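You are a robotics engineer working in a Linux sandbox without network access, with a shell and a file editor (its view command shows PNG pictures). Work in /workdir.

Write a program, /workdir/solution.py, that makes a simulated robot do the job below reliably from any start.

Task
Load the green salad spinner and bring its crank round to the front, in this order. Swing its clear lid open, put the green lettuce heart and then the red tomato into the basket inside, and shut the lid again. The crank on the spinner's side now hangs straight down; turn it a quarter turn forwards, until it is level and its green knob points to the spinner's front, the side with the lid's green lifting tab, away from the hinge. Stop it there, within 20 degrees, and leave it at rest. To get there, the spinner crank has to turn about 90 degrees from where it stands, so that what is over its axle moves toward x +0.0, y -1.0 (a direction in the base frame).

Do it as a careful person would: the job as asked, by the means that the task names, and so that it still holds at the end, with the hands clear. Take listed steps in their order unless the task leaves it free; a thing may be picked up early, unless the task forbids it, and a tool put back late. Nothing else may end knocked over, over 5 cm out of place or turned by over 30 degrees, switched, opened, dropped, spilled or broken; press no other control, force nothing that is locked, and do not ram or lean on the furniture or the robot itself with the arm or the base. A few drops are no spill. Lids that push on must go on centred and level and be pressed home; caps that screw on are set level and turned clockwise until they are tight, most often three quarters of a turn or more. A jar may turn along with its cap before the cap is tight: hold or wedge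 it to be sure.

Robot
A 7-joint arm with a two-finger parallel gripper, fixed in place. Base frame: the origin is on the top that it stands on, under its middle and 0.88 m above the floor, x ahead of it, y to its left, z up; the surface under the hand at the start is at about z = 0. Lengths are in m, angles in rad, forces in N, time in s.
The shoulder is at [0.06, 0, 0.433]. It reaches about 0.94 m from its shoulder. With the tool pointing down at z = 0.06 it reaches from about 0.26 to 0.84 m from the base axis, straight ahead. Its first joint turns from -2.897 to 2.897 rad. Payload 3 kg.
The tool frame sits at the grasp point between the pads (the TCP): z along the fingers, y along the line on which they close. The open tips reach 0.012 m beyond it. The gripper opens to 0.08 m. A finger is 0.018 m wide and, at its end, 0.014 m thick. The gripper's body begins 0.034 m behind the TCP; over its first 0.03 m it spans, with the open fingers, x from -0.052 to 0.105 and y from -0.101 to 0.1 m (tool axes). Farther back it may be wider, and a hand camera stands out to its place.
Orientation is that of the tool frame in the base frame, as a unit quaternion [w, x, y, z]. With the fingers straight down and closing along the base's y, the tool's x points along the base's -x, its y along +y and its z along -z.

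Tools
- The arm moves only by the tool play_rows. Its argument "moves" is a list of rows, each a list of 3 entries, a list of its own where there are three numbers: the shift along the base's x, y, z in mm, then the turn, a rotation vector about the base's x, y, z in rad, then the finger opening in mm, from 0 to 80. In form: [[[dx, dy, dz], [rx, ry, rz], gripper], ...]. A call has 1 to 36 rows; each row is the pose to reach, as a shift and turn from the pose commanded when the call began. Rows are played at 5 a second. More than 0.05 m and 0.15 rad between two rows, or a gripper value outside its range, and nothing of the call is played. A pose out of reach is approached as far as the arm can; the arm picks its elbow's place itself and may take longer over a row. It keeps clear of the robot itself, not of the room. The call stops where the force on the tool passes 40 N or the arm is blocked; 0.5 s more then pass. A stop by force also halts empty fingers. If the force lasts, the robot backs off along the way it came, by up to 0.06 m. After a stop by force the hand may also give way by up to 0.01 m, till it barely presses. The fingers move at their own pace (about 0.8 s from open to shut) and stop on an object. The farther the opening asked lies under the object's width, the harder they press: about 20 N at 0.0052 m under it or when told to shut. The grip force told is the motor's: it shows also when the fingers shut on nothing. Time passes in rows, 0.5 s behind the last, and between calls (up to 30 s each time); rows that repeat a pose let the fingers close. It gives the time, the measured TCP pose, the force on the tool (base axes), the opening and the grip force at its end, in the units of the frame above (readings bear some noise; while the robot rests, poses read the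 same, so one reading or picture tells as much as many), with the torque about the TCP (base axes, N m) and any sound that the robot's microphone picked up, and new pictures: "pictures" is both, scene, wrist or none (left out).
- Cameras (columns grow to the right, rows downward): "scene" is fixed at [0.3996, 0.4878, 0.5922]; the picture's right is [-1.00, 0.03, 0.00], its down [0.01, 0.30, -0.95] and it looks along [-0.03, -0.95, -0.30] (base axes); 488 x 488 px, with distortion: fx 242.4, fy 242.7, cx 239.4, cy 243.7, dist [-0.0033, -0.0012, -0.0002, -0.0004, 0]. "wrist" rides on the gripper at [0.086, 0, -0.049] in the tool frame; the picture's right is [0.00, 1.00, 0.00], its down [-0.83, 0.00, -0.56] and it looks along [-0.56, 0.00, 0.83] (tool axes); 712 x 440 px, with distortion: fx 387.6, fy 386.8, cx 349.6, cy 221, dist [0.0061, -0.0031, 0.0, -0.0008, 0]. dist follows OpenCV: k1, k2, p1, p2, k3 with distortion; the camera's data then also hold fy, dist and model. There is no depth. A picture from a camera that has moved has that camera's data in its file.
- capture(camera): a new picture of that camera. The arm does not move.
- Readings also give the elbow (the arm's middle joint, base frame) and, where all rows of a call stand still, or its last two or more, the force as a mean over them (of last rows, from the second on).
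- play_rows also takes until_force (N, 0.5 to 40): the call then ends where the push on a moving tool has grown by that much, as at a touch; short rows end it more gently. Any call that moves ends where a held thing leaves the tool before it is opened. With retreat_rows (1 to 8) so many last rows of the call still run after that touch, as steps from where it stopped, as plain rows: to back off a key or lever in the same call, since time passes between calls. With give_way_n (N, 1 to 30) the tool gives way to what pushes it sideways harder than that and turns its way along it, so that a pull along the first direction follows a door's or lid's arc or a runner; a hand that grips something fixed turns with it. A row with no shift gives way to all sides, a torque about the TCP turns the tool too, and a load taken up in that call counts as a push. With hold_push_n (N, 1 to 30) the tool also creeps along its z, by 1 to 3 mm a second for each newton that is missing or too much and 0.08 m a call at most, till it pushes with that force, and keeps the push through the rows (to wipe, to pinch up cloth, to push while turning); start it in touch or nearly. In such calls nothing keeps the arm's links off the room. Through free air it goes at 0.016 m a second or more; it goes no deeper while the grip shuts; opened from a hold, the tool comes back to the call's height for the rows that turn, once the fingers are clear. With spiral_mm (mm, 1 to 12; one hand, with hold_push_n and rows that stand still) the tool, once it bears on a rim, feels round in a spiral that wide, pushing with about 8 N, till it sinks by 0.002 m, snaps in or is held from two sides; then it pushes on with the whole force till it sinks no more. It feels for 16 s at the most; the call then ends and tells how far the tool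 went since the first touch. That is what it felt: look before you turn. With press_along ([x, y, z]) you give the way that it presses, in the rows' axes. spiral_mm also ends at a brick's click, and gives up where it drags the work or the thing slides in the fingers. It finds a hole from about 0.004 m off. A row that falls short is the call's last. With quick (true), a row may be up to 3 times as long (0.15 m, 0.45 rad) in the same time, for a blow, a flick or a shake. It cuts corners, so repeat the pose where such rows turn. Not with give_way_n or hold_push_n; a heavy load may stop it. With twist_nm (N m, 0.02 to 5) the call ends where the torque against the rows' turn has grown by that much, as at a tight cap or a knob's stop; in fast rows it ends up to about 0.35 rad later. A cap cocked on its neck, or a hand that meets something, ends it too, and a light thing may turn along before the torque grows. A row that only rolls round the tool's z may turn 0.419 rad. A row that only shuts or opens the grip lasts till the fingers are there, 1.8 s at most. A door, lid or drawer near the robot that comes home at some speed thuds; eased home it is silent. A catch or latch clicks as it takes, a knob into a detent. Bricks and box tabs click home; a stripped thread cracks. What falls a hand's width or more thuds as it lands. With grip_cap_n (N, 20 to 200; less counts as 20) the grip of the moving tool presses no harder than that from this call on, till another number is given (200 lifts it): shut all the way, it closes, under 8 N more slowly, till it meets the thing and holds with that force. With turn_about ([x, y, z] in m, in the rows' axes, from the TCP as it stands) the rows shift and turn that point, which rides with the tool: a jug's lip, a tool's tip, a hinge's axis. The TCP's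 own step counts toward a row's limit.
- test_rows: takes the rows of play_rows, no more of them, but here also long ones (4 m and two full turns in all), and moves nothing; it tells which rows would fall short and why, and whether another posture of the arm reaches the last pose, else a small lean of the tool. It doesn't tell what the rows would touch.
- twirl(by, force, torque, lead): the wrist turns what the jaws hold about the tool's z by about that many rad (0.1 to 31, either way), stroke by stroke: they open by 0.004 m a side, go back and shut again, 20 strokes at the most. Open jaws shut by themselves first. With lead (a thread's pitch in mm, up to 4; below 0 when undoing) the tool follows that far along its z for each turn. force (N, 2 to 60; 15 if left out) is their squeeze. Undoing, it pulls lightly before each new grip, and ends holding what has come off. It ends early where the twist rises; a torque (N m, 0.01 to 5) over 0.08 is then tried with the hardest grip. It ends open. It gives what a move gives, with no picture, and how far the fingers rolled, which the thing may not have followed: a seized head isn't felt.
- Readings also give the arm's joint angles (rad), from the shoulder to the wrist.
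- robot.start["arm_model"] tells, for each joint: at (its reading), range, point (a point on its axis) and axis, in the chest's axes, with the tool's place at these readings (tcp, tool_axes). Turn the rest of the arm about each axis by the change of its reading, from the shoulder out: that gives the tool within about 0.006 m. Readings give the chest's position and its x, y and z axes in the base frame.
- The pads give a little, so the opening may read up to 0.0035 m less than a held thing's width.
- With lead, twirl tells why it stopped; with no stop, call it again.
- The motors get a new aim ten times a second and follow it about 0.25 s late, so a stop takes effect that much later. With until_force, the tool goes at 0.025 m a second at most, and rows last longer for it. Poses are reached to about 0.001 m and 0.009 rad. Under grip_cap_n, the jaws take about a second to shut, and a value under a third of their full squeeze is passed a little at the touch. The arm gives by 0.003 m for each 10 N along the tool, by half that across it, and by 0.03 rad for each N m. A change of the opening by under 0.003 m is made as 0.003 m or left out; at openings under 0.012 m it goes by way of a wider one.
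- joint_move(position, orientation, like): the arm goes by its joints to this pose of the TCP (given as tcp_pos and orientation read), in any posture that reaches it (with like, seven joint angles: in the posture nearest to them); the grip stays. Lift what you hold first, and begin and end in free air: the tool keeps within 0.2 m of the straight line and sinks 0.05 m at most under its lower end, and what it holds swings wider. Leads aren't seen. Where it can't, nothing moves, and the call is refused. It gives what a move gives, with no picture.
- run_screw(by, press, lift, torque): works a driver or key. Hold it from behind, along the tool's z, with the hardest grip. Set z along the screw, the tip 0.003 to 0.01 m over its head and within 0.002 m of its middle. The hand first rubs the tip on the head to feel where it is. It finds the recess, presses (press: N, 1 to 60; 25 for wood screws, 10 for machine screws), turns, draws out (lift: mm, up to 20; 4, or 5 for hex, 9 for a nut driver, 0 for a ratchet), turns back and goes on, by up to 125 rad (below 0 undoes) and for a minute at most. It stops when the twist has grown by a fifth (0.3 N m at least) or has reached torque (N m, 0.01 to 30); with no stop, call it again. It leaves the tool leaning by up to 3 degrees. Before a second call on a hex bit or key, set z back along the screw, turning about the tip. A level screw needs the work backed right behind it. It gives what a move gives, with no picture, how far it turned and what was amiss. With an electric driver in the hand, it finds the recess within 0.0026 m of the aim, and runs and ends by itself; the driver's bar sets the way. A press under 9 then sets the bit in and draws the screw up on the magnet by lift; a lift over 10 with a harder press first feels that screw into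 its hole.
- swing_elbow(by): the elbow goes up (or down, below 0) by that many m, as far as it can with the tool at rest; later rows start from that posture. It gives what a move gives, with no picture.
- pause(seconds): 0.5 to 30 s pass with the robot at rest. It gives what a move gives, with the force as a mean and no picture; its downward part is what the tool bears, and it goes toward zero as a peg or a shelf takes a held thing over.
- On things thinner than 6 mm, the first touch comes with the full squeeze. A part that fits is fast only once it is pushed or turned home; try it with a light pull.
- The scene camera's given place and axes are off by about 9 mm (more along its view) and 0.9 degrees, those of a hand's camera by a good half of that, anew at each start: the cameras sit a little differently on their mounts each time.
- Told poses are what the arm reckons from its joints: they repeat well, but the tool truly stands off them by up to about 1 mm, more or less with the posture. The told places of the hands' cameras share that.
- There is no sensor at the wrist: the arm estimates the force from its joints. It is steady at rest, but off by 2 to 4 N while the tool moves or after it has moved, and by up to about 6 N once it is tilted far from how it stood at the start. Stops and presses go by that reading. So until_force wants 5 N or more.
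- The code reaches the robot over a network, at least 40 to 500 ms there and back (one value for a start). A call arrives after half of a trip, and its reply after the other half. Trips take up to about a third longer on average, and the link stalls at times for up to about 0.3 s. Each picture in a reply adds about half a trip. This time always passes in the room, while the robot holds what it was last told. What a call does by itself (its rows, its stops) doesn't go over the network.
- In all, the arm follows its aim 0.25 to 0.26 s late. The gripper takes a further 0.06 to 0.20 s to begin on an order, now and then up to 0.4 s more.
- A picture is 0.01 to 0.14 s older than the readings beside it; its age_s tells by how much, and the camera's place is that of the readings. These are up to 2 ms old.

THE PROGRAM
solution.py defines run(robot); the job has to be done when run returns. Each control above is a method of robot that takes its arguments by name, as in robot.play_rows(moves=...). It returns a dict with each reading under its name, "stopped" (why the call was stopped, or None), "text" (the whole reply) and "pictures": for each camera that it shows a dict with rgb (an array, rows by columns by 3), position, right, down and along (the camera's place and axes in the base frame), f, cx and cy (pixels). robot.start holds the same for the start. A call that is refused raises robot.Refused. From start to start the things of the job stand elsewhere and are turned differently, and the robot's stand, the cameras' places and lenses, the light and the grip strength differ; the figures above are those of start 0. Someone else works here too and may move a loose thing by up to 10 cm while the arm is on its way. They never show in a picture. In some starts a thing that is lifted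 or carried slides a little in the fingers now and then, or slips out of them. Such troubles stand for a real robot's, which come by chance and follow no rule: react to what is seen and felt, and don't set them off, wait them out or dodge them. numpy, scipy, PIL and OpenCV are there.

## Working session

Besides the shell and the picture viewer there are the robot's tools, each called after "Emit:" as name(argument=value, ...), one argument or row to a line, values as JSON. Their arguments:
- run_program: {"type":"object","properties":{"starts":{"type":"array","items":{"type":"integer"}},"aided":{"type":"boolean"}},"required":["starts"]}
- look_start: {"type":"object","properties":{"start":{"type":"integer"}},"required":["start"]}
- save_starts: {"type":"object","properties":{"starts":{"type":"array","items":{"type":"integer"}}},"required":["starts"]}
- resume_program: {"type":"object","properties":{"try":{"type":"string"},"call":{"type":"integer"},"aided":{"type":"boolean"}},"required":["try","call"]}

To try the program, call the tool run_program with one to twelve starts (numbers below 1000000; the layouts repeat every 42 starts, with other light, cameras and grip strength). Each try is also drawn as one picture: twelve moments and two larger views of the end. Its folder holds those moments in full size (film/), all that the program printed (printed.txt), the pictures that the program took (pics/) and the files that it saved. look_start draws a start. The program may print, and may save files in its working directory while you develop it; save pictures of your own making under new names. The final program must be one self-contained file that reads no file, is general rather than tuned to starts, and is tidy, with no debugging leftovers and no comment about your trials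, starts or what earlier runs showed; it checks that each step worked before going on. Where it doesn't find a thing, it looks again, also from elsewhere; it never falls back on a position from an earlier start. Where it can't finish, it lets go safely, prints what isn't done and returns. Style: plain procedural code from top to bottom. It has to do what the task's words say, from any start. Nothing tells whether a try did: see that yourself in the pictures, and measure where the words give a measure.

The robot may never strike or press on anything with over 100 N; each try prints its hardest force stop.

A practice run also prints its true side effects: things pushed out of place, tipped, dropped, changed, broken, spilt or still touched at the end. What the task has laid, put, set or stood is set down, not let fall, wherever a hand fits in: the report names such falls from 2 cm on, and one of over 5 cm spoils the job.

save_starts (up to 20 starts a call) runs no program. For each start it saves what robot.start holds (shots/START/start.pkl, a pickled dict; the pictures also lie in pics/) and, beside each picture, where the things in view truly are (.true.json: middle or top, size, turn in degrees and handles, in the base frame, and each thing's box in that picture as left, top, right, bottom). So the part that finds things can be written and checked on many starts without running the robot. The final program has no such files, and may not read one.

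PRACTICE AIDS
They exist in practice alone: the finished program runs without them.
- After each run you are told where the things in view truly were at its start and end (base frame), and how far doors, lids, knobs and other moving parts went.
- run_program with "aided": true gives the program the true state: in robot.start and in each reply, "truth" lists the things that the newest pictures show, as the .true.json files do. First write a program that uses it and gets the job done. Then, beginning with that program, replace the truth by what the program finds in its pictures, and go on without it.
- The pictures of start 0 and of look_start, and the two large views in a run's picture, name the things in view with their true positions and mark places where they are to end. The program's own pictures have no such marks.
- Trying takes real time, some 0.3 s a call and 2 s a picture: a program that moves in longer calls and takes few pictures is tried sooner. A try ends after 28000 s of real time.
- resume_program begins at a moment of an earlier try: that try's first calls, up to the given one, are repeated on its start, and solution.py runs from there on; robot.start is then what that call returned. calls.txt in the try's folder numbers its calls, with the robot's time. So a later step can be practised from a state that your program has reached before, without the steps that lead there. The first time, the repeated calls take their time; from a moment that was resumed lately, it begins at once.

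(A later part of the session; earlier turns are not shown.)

```bash
cd /workdir; ls; cat src/10_model.py
```

```text
base.py
basketopt.py
calib.py
dbg.py
dev.py
exp1.py
exp2.py
kin.py
lidsearch.py
mont.py
my
offl.py
pics
runs
shots
solution.py
src
start0
tab.py
"""Open the salad spinner, load the lettuce heart and the tomato, shut it, turn its crank to the front.

Spinner frame: the origin is on the counter under the middle of the lid, its y points to the lifting
tab, its z up, and the crank is on its -x side. A pose is a pair (position, rotation matrix).
"""
import itertools

import cv2
import numpy as np
from scipy.optimize import least_squares
from scipy.spatial.transform import Rotation

UP = np.array([0.0, 0.0, 1.0])

# The spinner's own measures, in its frame.
HINGE = np.array([0.0, -0.125, 0.165])
LID_RADIUS = 0.12
LID_OPEN = np.radians(100)
TAB_GRIP = np.array([0.0, 0.135, 0.166])
TAB_WIDTH = 0.06
AXLE = np.array([-0.214, 0.0, 0.074])
CRANK_RADIUS = 0.042
BASKET_FLOOR = 0.049

# Room that the arm keeps out of, as (lower corner, upper corner).
AROUND_SPINNER = [
    ((-2, -2, -1), (2, 2, 0)),                       # counter
    ((-2, -1, 0), (2, -0.2, 2)),                     # wall
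    ((-2, -0.2, 0.645), (2, 0.025, 2)),              # shelves
    ((-2, -0.2, 0), (-0.34, 0.05, 0.195)),           # appliances beside the crank
    ((0.19, -0.2, 0), (2, 0.125, 0.24)),             # appliances on the other side
    ((0.23, -0.2, 0), (2, 0.05, 0.58)),
    ((-0.17, -0.035, 0), (-0.1, 0.035, 0.097)),      # gearbox
    ((-0.187, -0.007, 0.02), (-0.17, 0.007, 0.081)), # crank arm
]
SHUT_TAB = ((-0.03, 0.11, 0.16), (0.03, 0.146, 0.17))
OPEN_LID = ((-0.12, -0.2, 0.16), (0.12, -0.12, 0.44))
COUNTER_THINGS = ((-2, -2, 0), (2, 2, 0.11))
ROBOT_STAND = [
    ((-0.195, -0.133, 0.075), (0.156, 0.222, 0.102)),  # plate
    ((-0.1, -0.1, 0), (0.12, 0.12, 0.1)),              # pedestal
    ((-0.1, -0.095, 0.1), (0.11, 0.095, 0.19)),        # foot
    ((-0.215, 0.115, 0.1), (-0.125, 0.205, 2)),        # post
]


# ---------------------------------------------------------------- geometry

def unit(v):
    v = np.asarray(v, float)
    return v / np.linalg.norm(v, axis=-1, keepdims=True)


def turn(axis, angle):
    """Rotation matrix of an angle about an axis."""
    return Rotation.from_rotvec(np.multiply.outer(angle, unit(axis))).as_matrix()


def turn_between(a, b):
    """Rotation vector that takes orientation a to orientation b."""
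    return Rotation.from_matrix(b @ np.swapaxes(a, -1, -2)).as_rotvec()


def hand_down(heading, pitch=0.0, roll=0.0):
    """Fingers down with the camera toward a heading; pitch raises the camera, roll one end of the hand."""
    down = np.diag([1.0, -1.0, -1.0])
    return turn(UP, heading) @ down @ turn((0, 1, 0), pitch) @ turn((1, 0, 0), roll)


def subdivide(poses, step, angle):
    """Poses after the first, along straight legs, at most a step and an angle apart."""
    fine = []
    for (p0, r0), (p1, r1) in zip(poses, poses[1:]):
        w = turn_between(r0, r1)
        n = max(1, int(np.ceil(max(np.linalg.norm(p1 - p0) / step, np.linalg.norm(w) / angle))))
        fine += [(p0 + (p1 - p0) * s, Rotation.from_rotvec(w * s).as_matrix() @ r0)
                 for s in np.arange(1, n + 1) / n]
    return fine


def spinner_frame(place):
    """Origin and axes of the spinner for its place (x, y, yaw)."""
    return np.array([place[0], place[1], 0.0]), turn(UP, place[2])


def from_spinner(place, points):
    origin, axes = spinner_frame(place)
    return np.asarray(points, float) @ axes.T + origin


def to_spinner(place, points):
    origin, axes = spinner_frame(place)
    return (np.asarray(points, float) - origin) @ axes


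def spinner_pose(place, point, rotation):
    return from_spinner(place, point), turn(UP, place[2]) @ rotation


def on_lid(points, angle):
    """Where points of the shut lid are when it is open by an angle."""
    return (np.asarray(points, float) - HINGE) @ turn((1, 0, 0), angle).T + HINGE


def knob_at(angle):
    """Middle of the knob with the crank turned forwards by an angle from hanging down."""
    return AXLE + CRANK_RADIUS * np.array([0.0, np.sin(angle), -np.cos(angle)])


def lattice(*axes):
    return np.array(list(itertools.product(*axes)), float)


# ---------------------------------------------------------------- arm and clearance

def hand_balls(opening, held=0.0):
    """Balls (x, y, z, radius) that cover the gripper in the tool frame, and a held thing."""
    along = np.linspace(-0.093, 0.093, 11)
    half = opening / 2
    balls = [lattice((-0.011, 0.011), along, (-0.042, -0.06), (0.008,)),
             lattice((-0.013, 0.013), along[1:-1:2], (-0.08, -0.1), (0.014,)),
             lattice((-0.01, 0.01), along[[0, -1]], (-0.08, -0.102), (0.009,)),
             lattice((-0.046, -0.034), (-0.011, 0.011), (-0.048, -0.072), (0.006,)),
             [(0.089, 0, -0.054, 0.019), (0.055, 0, -0.074, 0.01), (0, 0, -0.135, 0.048)],
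             lattice((-0.022, 0.022), (-0.07,), (-0.13,), (0.022,)),
             lattice((0,), (-half - 0.007, half + 0.007), (0.004, -0.008), (0.009,)),
             lattice((0,), (-half - 0.016, half + 0.016), (-0.024,), (0.012,))]
    if held:
        balls.append([(0, 0, 0.01, held)])
    return np.vstack(balls)


def forward(arm, joints):
    """TCP, tool axes, joint points and joint axes for rows of joint angles."""
    rotation = np.tile(np.eye(3), (len(joints), 1, 1))
    shift = np.zeros((len(joints), 3))
    points, axes = [], []
    for i in range(7):
        points.append(rotation @ arm["point"][i] + shift)
        axes.append(rotation @ arm["axis"][i])
        rotation = rotation @ turn(arm["axis"][i], joints[:, i] - arm["at"][i])
        shift = points[-1] - rotation @ arm["point"][i]
    return rotation @ arm["tcp"] + shift, rotation @ arm["tool"], np.stack(points, 1), np.stack(axes, 1)


def settle(arm, joints, pose, rounds):
    """Least joint changes toward a pose, as the arm itself makes them; also the error that is left."""
    for _ in range(rounds + 1):
        tcp, tool, points, axes = forward(arm, joints)
        error = np.hstack([pose[0] - tcp, 0.3 * turn_between(tool, pose[1])])
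        settled = joints
        jacobian = np.concatenate([np.cross(axes, tcp[:, None] - points), 0.3 * axes], 2)
        normal = np.swapaxes(jacobian, 1, 2) @ jacobian + 1e-4 * np.eye(6)
        step = (jacobian @ np.linalg.solve(normal, error[..., None]))[..., 0]
        step *= 0.4 / np.maximum(0.4, np.abs(step).max(1, keepdims=True))
        joints = np.clip(joints + step, arm["range"][:, 0], arm["range"][:, 1])
    return settled, np.linalg.norm(error, axis=1)


def box_distance(points, boxes):
    nearest = np.full(points.shape[:-1], np.inf)
    for low, high in boxes:
        outside = np.maximum(np.subtract(low, points), points - high)
        distance = np.linalg.norm(np.maximum(outside, 0), axis=-1) + np.minimum(outside.max(-1), 0)
        nearest = np.minimum(nearest, distance)
    return nearest


def post_distance(points, middle, radius, top):
    radial = np.linalg.norm(points[..., :2] - middle[:2], axis=-1) - radius
    above = points[..., 2] - top
    return np.hypot(np.maximum(radial, 0), np.maximum(above, 0)) + np.minimum(np.maximum(radial, above), 0)


def room_distance(job, points, extra=()):
    """Distance from points to the furniture, the spinner and the robot's stand."""
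    nearest = box_distance(points, ROBOT_STAND)
    if job["place"] is None:
        return np.minimum(nearest, points[..., 2] - 0.25)
    local = to_spinner(job["place"], points)
    nearest = np.minimum(nearest, box_distance(local, AROUND_SPINNER + list(extra)))
    return np.minimum(nearest, post_distance(local, np.zeros(3), LID_RADIUS, 0.169))


def hand_clearance(job, tcp, tool, balls, extra=()):
    """Least room round the gripper for rows of poses."""
    points = tcp[:, None] + balls[:, :3] @ np.swapaxes(tool, 1, 2)
    column = post_distance(points, job["arm"]["point"][0], 0.075, 0.5)
    return (np.minimum(room_distance(job, points, extra), column) - balls[:, 3]).min(1)


def arm_clearance(job, joints, extra=()):
    """Least room round the links from the upper arm to the wrist, for rows of joint angles."""
    _, tool, p, a = forward(job["arm"], joints)
    shoulder, elbow, wrist, head = p[:, 1], p[:, 3], p[:, 5], p[:, 6]
    upper = [(shoulder + 0.18 * a[:, 2], 0.07), (shoulder + 0.28 * a[:, 2], 0.07),
             (elbow + 0.055 * a[:, 3], 0.065), (elbow - 0.055 * a[:, 3], 0.065),
             (wrist - 0.34 * a[:, 4], 0.068), (wrist - 0.26 * a[:, 4], 0.065)]
    lower = [(wrist - 0.18 * a[:, 4] - 0.045 * a[:, 5], 0.055), (wrist - 0.1 * a[:, 4] - 0.075 * a[:, 5], 0.045),
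             (wrist - 0.075 * a[:, 5], 0.058), (wrist, 0.06), (head + 0.025 * tool[:, :, 2], 0.052),
             (head - 0.04 * tool[:, :, 2], 0.055)]
    points = np.stack([ball[0] for ball in upper + lower], 1)
    radii = np.array([ball[1] for ball in upper + lower])
    room = room_distance(job, points, list(extra) + [COUNTER_THINGS]) - radii
    near = points[:, len(upper):]
    body = [post_distance(near, job["arm"]["point"][0], 0.06, 0.45)]
    body += [np.linalg.norm(near - (shoulder + s * a[:, 1])[:, None], axis=2) - 0.06 for s in (-0.06, 0.06)]
    return np.minimum(room.min(1), (np.min(body, 0) - radii[len(upper):]).min(1))


def plan_posture(job, poses, extra=()):
    """The posture at the first pose from which the arm best follows all the poses, and its cost."""
    arm = job["arm"]
    bearing = np.arctan2(*(poses[0][0] - arm["point"][0])[1::-1])
    seeds = [(bearing - swing, lean, swing, 2.5, flip, 0.8, roll) for swing, lean, flip, roll
             in lattice(np.linspace(-1.5, 1.5, 7), (-0.7, 0.4), (-2, 0, 2), (-2.6, -0.8, 1))]
    joints, error = settle(arm, np.vstack([seeds, job["joints"]]), poses[0], 30)
    first = joints = joints[error < 0.001]
    if not len(first):
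        return None, np.inf
    track, fault = [joints], np.zeros(len(joints))
    for pose in subdivide(poses, 0.03, 0.1):
        joints, error = settle(arm, joints, pose, 3)
        fault += (error > 0.002) + (np.abs(joints - track[-1]).max(1) > 0.35)
        track.append(joints)
    track = np.array(track)
    room = arm_clearance(job, track.reshape(-1, 7), extra).reshape(len(track), -1).min(0)
    slack = np.minimum(track - arm["range"][:, 0], arm["range"][:, 1] - track).min((0, 2))
    cost = (40 * np.maximum(0.06 - room, 0) + 6 * np.maximum(0.3 - slack, 0)
            + 0.3 * np.abs(track[..., 2]).max(0) + 0.1 * np.abs(track[..., 4]).max(0)
            + 0.1 * np.linalg.norm(first - job["joints"], axis=1))
    cost[(fault > 0) | (room < 0.012) | (slack < 0.04)] = np.inf
    return first[np.argmin(cost)], cost.min()


def read_arm(start):
    """The arm's model in the base frame."""
    model = start["arm_model"]
    origin, axes = np.array(start["chest position"]), np.array(start["chest axes"])
    return {"at": np.array(model["at"]), "range": np.array(model["range"]),
            "point": np.array(model["point"]) @ axes + origin, "axis": unit(np.array(model["axis"]) @ axes),
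            "tcp": np.array(model["tcp"]) @ axes + origin,
            "tool": Rotation.from_matrix((np.array(model["tool_axes"]) @ axes).T).as_matrix()}
```

```bash
cd /workdir; cat src/20_motion.py; cat dbg.py; cat exp1.py; cat exp2.py; cat dev.py; cat offl.py
```

```text
# ---------------------------------------------------------------- moving

def note(job, reply):
    """Keep the newest readings."""
    w, x, y, z = reply["orientation"]
    job["pose"] = (np.array(reply["tcp_pos"], float), Rotation.from_quat([x, y, z, w]).as_matrix())
    job["joints"] = np.array(reply["joint angles"], float)
    job["gap"] = reply["finger_gap"]
    job["reply"] = reply


def as_rows(start, poses, opening):
    return [[(1000 * (p - start[0])).tolist(), turn_between(start[1], r).tolist(), 1000 * opening]
            for p, r in poses]


def follow(job, poses, opening=None, step=0.03, **options):
    """Take the tool through poses along straight legs. Tells whether it got to the last one."""
    if opening is not None:
        job["opening"] = opening
    fine = subdivide([job["aim"]] + list(poses), step, 0.1)
    for first in range(0, len(fine), 36):
        part = fine[first:first + 36]
        reply = job["robot"].play_rows(moves=as_rows(job["aim"], part, job["opening"]), **options)
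        note(job, reply)
        missed = np.linalg.norm(job["pose"][0] - part[-1][0]) > 0.012
        if reply["stopped"] or missed or "fell short" in reply["text"]:
            job["aim"] = job["pose"]
            return False
        job["aim"] = part[-1]
    return True


def set_fingers(job, opening, **options):
    follow(job, [job["aim"]] * 3, opening, **options)


def leg_room(job, starts, ends, balls, extra):
    """Room round the arm and the hand along straight legs in joint space: legs by samples."""
    share = np.linspace(0, 1, 24)[:, None]
    joints = (starts[:, None] + share * (ends - starts)[:, None]).reshape(-1, 7)
    tcp, tool, _, _ = forward(job["arm"], joints)
    room = np.minimum(hand_clearance(job, tcp, tool, balls, extra), arm_clearance(job, joints, extra))
    return room.reshape(-1, len(share))


def plan_route(job, goal, held):
    """Postures that lead to the goal in free air, or None."""
    start = job["joints"]
    balls = hand_balls(job["gap"], held)
    balls = np.vstack([balls[:60:5] + (0, 0, 0, 0.006), balls[60:]])
    extra = lid_boxes(job) + [COUNTER_THINGS]
    direct = leg_room(job, start[None], goal[None], balls, extra)[0]
    wanted_out = np.minimum(direct[0] - 0.004 + np.linspace(0, 0.12, len(direct)), 0.035)
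    wanted_in = np.minimum(direct[-1] - 0.004 + np.linspace(0.12, 0, len(direct)), 0.035)
    if np.all(direct >= np.minimum(wanted_out, wanted_in)):
        return [goal]
    low, high = job["arm"]["range"].T
    chance = np.random.default_rng(0)
    for spread in (0.2, 0.35, 0.5, 0.7, 0.9, 1.2):
        vias = start + chance.uniform(0.2, 0.8, (150, 1)) * (goal - start) + chance.normal(0, spread, (150, 7))
        vias = np.clip(vias, low + 0.15, high - 0.15)
        vias = vias[np.all(leg_room(job, start[None], vias, balls, extra) >= wanted_out, 1)]
        if len(vias):
            vias = vias[np.all(leg_room(job, vias, goal[None], balls, extra) >= wanted_in, 1)]
        if len(vias):
            length = np.linalg.norm(vias - start, axis=1) + np.linalg.norm(vias - goal, axis=1)
            return [vias[np.argmin(length)], goal]
    return None


def travel(job, goal, pose, held=0.0):
    """Go by the joints to a posture, which puts the tool at the pose. Tells whether it got there."""
    route = plan_route(job, goal, held)
    if route is None:
        return False
    stops = []
    for a, b in zip([job["joints"]] + route, route):
        count = int(np.ceil(np.abs((b - a) * (1, 1, 1, 1, 0.8, 0.8, 0.4)).max() / 0.7 + 1e-6))
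        stops += list(np.linspace(a, b, count + 1)[1:])
    tcp, tool, _, _ = forward(job["arm"], np.array(stops))
    tcp[-1], tool[-1] = pose
    for joints, position, rotation in zip(stops, tcp, tool):
        x, y, z, w = Rotation.from_matrix(rotation).as_quat()
        try:
            reply = job["robot"].joint_move(position=position.tolist(), orientation=[w, x, y, z],
                                            like=joints.tolist())
        except job["robot"].Refused:
            return False
        note(job, reply)
        job["aim"] = job["pose"] if reply["stopped"] else (position, rotation)
        if reply["stopped"]:
            return False
    return True


def lid_boxes(job):
    """The room that the lid takes as it stands."""
    return [OPEN_LID] if job["lid"] > 0.1 else [SHUT_TAB]


# ---- development only
import time as _time
def _wrap(robot):
    class W:
        start=robot.start;Refused=robot.Refused
        def __getattr__(s,n):
            f=getattr(robot,n)
            def g(**k):
                s.n=s.__dict__.get('n',0)+1
                try:r=f(**k)
                except robot.Refused as e:
                    print('#%d'%s.n,n,'REFUSED',e);raise
                if n=='test_rows':print('#%d'%s.n,n,r['text'][:200])
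                elif n!='capture':
                    x=''
                    if 'like' in k:x='dlike %.2f'%np.abs(np.array(k['like'])-r['joint angles']).max()
                    odd={a:b for a,b in r.items() if a not in('stopped','text','time','tcp_pos','orientation','wrist_force','moment','finger_gap','finger_force','joint angles','elbow',"joints allow a turn about the tool's z of",'chest position','chest axes','truth','pictures')}
                    print('#%d'%s.n,n[:5],'t',r['time'],'p',r['tcp_pos'],'q',np.round(r['joint angles'],2).tolist(),'F',r['wrist_force'],'gap',r['finger_gap'],r['finger_force'],x,(r['stopped'] or '')[:60],{a:str(b)[:80] for a,b in odd.items() if not a.startswith('stopped') and a!='mean force'} or '')
                return r
            return g
    return W()
def _true(job,name):
    t=job['reply'].get('truth') or job['robot'].start['truth']
    t=t['things'] if isinstance(t,dict) else t
    return [x for x in t if x['name']==name][0]
def _trueplace(job):
    L=_true(job,'spinner lid');a=np.array(L['axis']);yaw=np.arctan2(a[1],a[0])
    o=np.array(L['pivot'])+turn(UP,yaw)@[0,0.125,0];return np.array([o[0],o[1],yaw])
def _job(robot):
    robot=_wrap(robot);job=dict(robot=robot,arm=read_arm(robot.start),lid=0.0,opening=0.08,place=None);note(job,robot.start);job['aim']=job['pose'];return job
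def tabpose(job,th,a,above,back=0):
    R=hand_down(-np.pi/2,a) if above else hand_down(np.pi/2,-a)
    return spinner_pose(job['place'],on_lid(TAB_GRIP,th)-back*R[:,2],R)
def run(robot):
    job=_job(robot);robot=job['robot'];job['place']=_trueplace(job)
    p,R=job['aim'];follow(job,[(p+turn(UP,job['place'][2])@[0,0.08,0],R)])
    T=np.linspace(0,0.98,41);A=np.radians(45+45*T)
    ps=[tabpose(job,0,A[0],1,0.06)]+[tabpose(job,t*LID_OPEN,a,1) for t,a in zip(T,A)]+[tabpose(job,T[-1]*LID_OPEN,A[-1],1,0.08)]
    q,c=plan_posture(job,ps);print(q,c)
    print(travel(job,q,ps[0]));robot.capture(camera='wrist');robot.capture(camera='scene')
    robot.test_rows(moves=as_rows(job['aim'],ps[1::2],0.08))
    follow(job,ps[1:2],step=0.01,until_force=8,pictures='wrist')
    set_fingers(job,0.0,pictures='wrist')
    for k in range(2,42,4):
        if not follow(job,ps[k:k+4],pictures='wrist'):print(job['reply']['text']);break
        print(T[k+2]*100,_true(job,'spinner lid')['now'])
        if k==6:
            set_fingers(job,0.066,pictures='wrist');print('released',_true(job,'spinner lid')['now']);set_fingers(job,0.0)
    set_fingers(job,0.08,pictures='both');print('released',_true(job,'spinner lid')['now'])
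    job['lid']=LID_OPEN
    follow(job,ps[-1:],pictures='both')
    pose=spinner_pose(job['place'],(0,0,0.24),hand_down(np.pi/2))
    q,c=plan_posture(job,[pose],lid_boxes(job));print(travel(job,q,pose));robot.capture(camera='wrist');robot.capture(camera='scene')
def run(robot):
    job=_job(robot);robot=job['robot'];job['place']=np.array([0.281,-0.486,0.012]);job['lid']=LID_OPEN
    set_fingers(job,0.066)
    for roll,dxs in((20,(30,35,40)),(27,(36,41,46,51)),(34,(42,47,52)),(-20,(30,35,40)),(-27,(36,41,46,51)),(-34,(42,47,52))):
        R=hand_down(np.pi/2,0,np.radians(roll))
        follow(job,[spinner_pose(job['place'],(0,0,0.2),R)])
        for dx in dxs:
            dx=-np.sign(roll)*dx/1000;dy=-0.008
            follow(job,[spinner_pose(job['place'],(dx,dy,0.16),R)])
            follow(job,[spinner_pose(job['place'],(dx,dy,0.13),R)],step=0.005,until_force=6)
            if not job['reply']['stopped']:follow(job,[spinner_pose(job['place'],(dx,dy,0.07),R)],step=0.002,until_force=6,pictures='wrist' if dx==-np.sign(roll)*dxs[1]/1000 else 'none')
            print('PROBE',roll,dx,'local',(1000*to_spinner(job['place'],job['pose'][0])).round(1).tolist(),job['reply']['wrist_force'],job['reply']['moment'])
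            follow(job,[spinner_pose(job['place'],(dx,dy,0.16),R)])
        robot.capture(camera='wrist')
        follow(job,[spinner_pose(job['place'],(0,0,0.2),R)],pictures='wrist');print('PROBE',_true(job,'spinner basket')['centre'])
import pickle,json,glob,os,numpy as np,cv2
from scipy.spatial.transform import Rotation as Rot
from mont import mont
def truth(s):
    T={}
    for c in('scene','wrist'):
        for t in json.load(open(f'/workdir/shots/{s}/pics/000_{c}.true.json'))['things']:
            T.setdefault(t['name'],{}).update(t)
    return T
def sframe(s):
    T=truth(s%42 if not os.path.exists(f'/workdir/shots/{s}') else s);L=T['spinner lid']
    f=np.array(L['handles'][0])-L['pivot'];f[2]=0;f/=np.linalg.norm(f)
    a=np.round(np.arctan2(f[1],f[0])/(np.pi/4))*np.pi/4;f=np.array([np.cos(a),np.sin(a),0])
    o=np.array(L['pivot'])+0.125*f;o[2]=0
    R=np.array([[f[1],-f[0],0],f,[0,0,1]]).T
    return o,R
def start(s): return pickle.load(open(f'/workdir/shots/{s}/start.pkl','rb'))
def loadpic(png):
    p=json.load(open(png[:-4]+'.json'))
    for k in('position','right','down','along','dist'): p[k]=np.array(p[k],float)
    p['rgb']=cv2.imread(png)[:,:,::-1].copy();return p
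def proj(p,P):
    P=np.atleast_2d(P)-p['position'];z=P@p['along'];x=P@p['right']/z;y=P@p['down']/z
    k1,k2,p1,p2,k3=p['dist'];r=x*x+y*y;g=1+k1*r+k2*r*r+k3*r**3
    return np.c_[p['f']*(x*g+2*p1*x*y+p2*(r+2*x*x))+p['cx'],p['fy']*(y*g+p1*(r+2*y*y)+2*p2*x*y)+p['cy']]
def ray(p,uv):
    K=np.array([[p['f'],0,p['cx']],[0,p['fy'],p['cy']],[0,0,1]])
    n=cv2.undistortPoints(np.array(uv,float).reshape(-1,1,2),K,p['dist']).reshape(-1,2)
    return n[:,:1]*p['right']+n[:,1:]*p['down']+p['along']
def onz(p,uv,z):
    d=ray(p,uv);return p['position']+d*((z-p['position'][2])/d[:,2:])
def tri(obs):
    A=np.zeros((3,3));b=np.zeros(3)
    for p,uv in obs:
        d=ray(p,uv)[0];d/=np.linalg.norm(d);M=np.eye(3)-np.outer(d,d);A+=M;b+=M@p['position']
    return np.linalg.solve(A,b)
def ortho(p,o,R,z,xr,yr,res=0.001,grid=0.05):
    xs=np.arange(xr[0],xr[1],res);ys=np.arange(yr[1],yr[0],-res)
    X,Y=np.meshgrid(xs,ys);P=np.c_[X.ravel(),Y.ravel(),np.full(X.size,z)]@R.T+o
    uv=proj(p,P).astype(np.float32);uv[(P-p['position'])@p['along']<0.02]=-9
    im=cv2.remap(p['rgb'][:,:,::-1],uv[:,0].reshape(X.shape),uv[:,1].reshape(X.shape),cv2.INTER_CUBIC).copy()
    ov=im.copy()
    for g in np.arange(np.ceil(xr[0]/grid)*grid,xr[1],grid):
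        c=int(round((g-xr[0])/res));cv2.line(ov,(c,0),(c,len(ys)),(255,255,0),1);cv2.putText(im,'%d'%round(g*1000),(c+1,10),0,0.35,(0,0,255));cv2.putText(ov,'%d'%round(g*1000),(c+1,10),0,0.35,(0,0,255))
    for g in np.arange(np.ceil(yr[0]/grid)*grid,yr[1],grid):
        c=int(round((yr[1]-g)/res));cv2.line(ov,(0,c),(len(xs),c),(255,255,0),1);cv2.putText(im,'%d'%round(g*1000),(0,c-1),0,0.35,(0,0,255));cv2.putText(ov,'%d'%round(g*1000),(0,c-1),0,0.35,(0,0,255))
    return cv2.addWeighted(im,0.7,ov,0.3,0)
import glob,time,dev
exec(open('/workdir/src/10_model.py').read())
np.set_printoptions(precision=2,suppress=True,linewidth=200)
def mkjob(s):
    st=dev.start(s);o,R=dev.sframe(s)
    return dict(arm=read_arm(st),joints=np.array(st['joint angles']),place=np.array([o[0],o[1],np.arctan2(R[1,0],R[0,0])]),lid=0.0)
LAY=[0,1,9,10,17,27,39]
```

```bash
cd /workdir; ls runs; ls runs/007_start0 runs/007_start0/pics | head -80; cat shots/0/pics/000_scene.true.json | head -c 5000; nproc; free -g
```

```text
004_start0
005_start0
006_start0
007_start0
008_start0
009_start0
runs/007_start0:
calls.txt
film
film.png
pics
printed.txt
solution.py

runs/007_start0/pics:
000_scene.json
000_scene.png
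000_wrist.json
000_wrist.png
007_wrist.json
007_wrist.png
008_scene.json
008_scene.png
010_wrist.json
010_wrist.png
011_wrist.json
011_wrist.png
012_wrist.json
012_wrist.png
014_wrist.json
014_wrist.png
015_wrist.json
015_wrist.png
017_wrist.json
017_wrist.png
019_wrist.json
019_wrist.png
020_wrist.json
020_wrist.png
021_wrist.json
021_wrist.png
022_wrist.json
022_wrist.png
024_wrist.json
024_wrist.png
025_wrist.json
025_wrist.png
026_wrist.json
026_wrist.png
027_scene.json
027_scene.png
027_wrist.json
027_wrist.png
028_scene.json
028_scene.png
028_wrist.json
028_wrist.png
034_wrist.json
034_wrist.png
035_scene.json
035_scene.png
{"time_s": 0.0, "things": [{"name": "spinner lid", "centre": [0.28, -0.477, 0.168], "handles": [[0.28, -0.346, 0.166]], "moves": "turns", "axis": [1.0, 0.0, 0.0], "pivot": [0.28, -0.605, 0.165], "now": -0.0, "shut_open": [0.0, 100.0], "box": [229, 262, 285, 289]}, {"name": "lettuce heart", "centre": [0.183, -0.18, 0.024], "size": [0.081, 0.05, 0.034], "yaw": -175.0, "tilt": 8, "foot_top_z": [0.001, 0.047], "box": [283, 341, 305, 357]}, {"name": "tomato", "centre": [0.544, -0.093, 0.024], "size": [0.06, 0.06, 0.05], "yaw": 118.0, "tilt": 6, "foot_top_z": [-0.006, 0.053], "box": [170, 360, 190, 382]}, {"name": "spinner crank", "centre": [0.08, -0.48, 0.042], "handles": [[0.07, -0.48, 0.032]], "moves": "turns", "axis": [1.0, 0.0, 0.0], "pivot": [0.11, -0.48, 0.074], "now": 90.0, "shut_open": [0.0, 360.0], "box": [295, 290, 306, 303]}, {"name": "vanilla bottle", "centre": [-0.113, -0.516, 0.735], "size": [0.04, 0.039, 0.11], "yaw": 175.0, "tilt": 0, "foot_top_z": [0.68, 0.79], "box": [359, 142, 366, 148]}, {"name": "pumpkin can", "centre": [-0.007, -0.535, 0.735], "size": [0.074, 0.074, 0.11], "yaw": -175.0, "tilt": 0, "foot_top_z": [0.68, 0.79], "box":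 [321, 116, 345, 148]}, {"name": "sprinkles jar", "centre": [-0.197, -0.516, 0.73], "size": [0.044, 0.044, 0.1], "yaw": -180.0, "tilt": 0, "foot_top_z": [0.68, 0.78], "box": [376, 120, 391, 148]}, {"name": "pumpkin can", "centre": [0.109, -0.534, 0.735], "size": [0.074, 0.074, 0.11], "yaw": -176.0, "tilt": 0, "foot_top_z": [0.68, 0.79], "box": [293, 115, 315, 147]}, {"name": "cocoa can", "centre": [0.23, -0.535, 0.74], "size": [0.08, 0.08, 0.12], "yaw": -179.0, "tilt": 0, "foot_top_z": [0.68, 0.8], "box": [262, 111, 285, 147]}, {"name": "pumpkin", "centre": [-0.064, -0.545, 1.033], "size": [0.1, 0.1, 0.068], "yaw": -177.0, "tilt": 6, "foot_top_z": [0.992, 1.073], "box": [343, 30, 372, 48]}, {"name": "baking powder can", "centre": [0.339, -0.529, 0.725], "size": [0.066, 0.066, 0.09], "yaw": 177.0, "tilt": 0, "foot_top_z": [0.68, 0.77], "box": [236, 120, 254, 146]}]}2
               total        used        free      shared  buff/cache   available
Mem:               3           0           3           0           0           3
Swap:              0           0           0
```

View /workdir/start0/pics/000_scene.png

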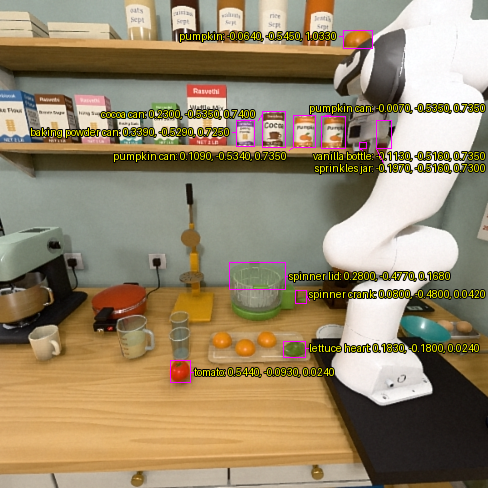

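View /workdir/start0/pics/000_wrist.png

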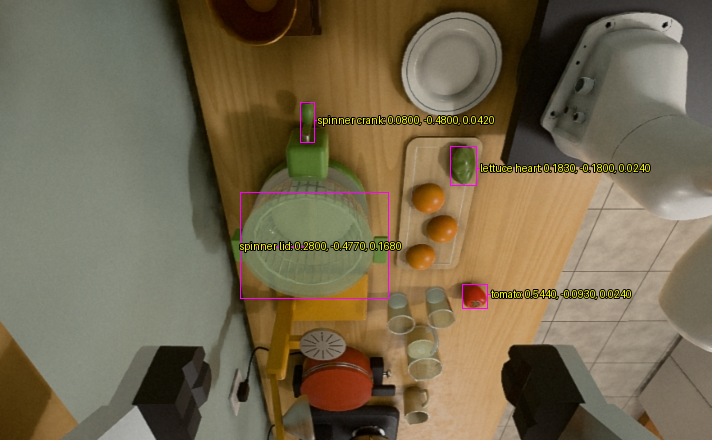

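```bash
cd /workdir; cat mont.py; cat runs/007_start0/calls.txt | cut -c1-150; python3 -c "
import cv2,numpy as np
fs=['007_wrist','011_wrist','020_wrist','026_wrist','028_wrist','034_wrist']
ims=[cv2.imread('runs/007_start0/pics/%s.png'%f) for f in fs]
cv2.imwrite('my/m.png',np.vstack([np.hstack(ims[i:i+2]) for i in (0,2,4)]))"; cat runs/007_start0/pics/007_wrist.json
```

```text
import pickle,sys,numpy as np,cv2
def mont(ims,cols):
    h=max(i.shape[0] for i in ims);w=max(i.shape[1] for i in ims)
    rows=(len(ims)+cols-1)//cols
    M=np.zeros((rows*h,cols*w,3),np.uint8)
    for k,i in enumerate(ims):
        M[k//cols*h:k//cols*h+i.shape[0],k%cols*w:k%cols*w+i.shape[1]]=i
    return M
if __name__=='__main__':
    cam=sys.argv[1];out=sys.argv[2];cols=int(sys.argv[3])
    ims=[]
    for s in sys.argv[4:]:
        d=pickle.load(open(f'shots/{s}/start.pkl','rb'))
        i=d['pictures'][cam]['rgb'][:,:,::-1].copy()
        cv2.putText(i,s,(5,20),0,0.7,(0,0,255),2);ims.append(i)
    cv2.imwrite(out,mont(ims,cols))
1 1.4 s play_rows
2 4.2 s joint_move
3 6.0 s joint_move
4 7.8 s joint_move
5 9.7 s joint_move
6 9.8 s capture
7 10.0 s capture
8 10.1 s test_rows
9 13.2 s play_rows
10 14.8 s play_rows
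11 16.3 s play_rows
12 17.8 s play_rows
13 19.3 s play_rows
14 20.8 s play_rows
15 22.2 s play_rows
16 23.7 s play_rows
17 25.2 s play_rows
18 26.7 s play_rows
19 28.3 s play_rows
20 29.8 s play_rows
21 31.3 s play_rows
22 32.8 s play_rows
23 34.4 s play_rows
24 35.8 s play_rows
25 37.8 s joint_move
26 39.3 s joint_move
27 41.1 s joint_move
28 43.0 s joint_move
29 43.1 s capture
30 43.3 s capture
{"position": [0.2795, -0.3272, 0.3039], "right": [-1.0, -0.0007, 0.0009], "down": [-0.0009, 0.9826, -0.1857], "along": [-0.0008, -0.1857, -0.9826], "f": 387.6, "cx": 349.6, "cy": 221.0, "fy": 386.8, "dist": [0.0061, -0.0031, 0.0, -0.0008, 0], "model": "radial", "age_s": 0.024}
```

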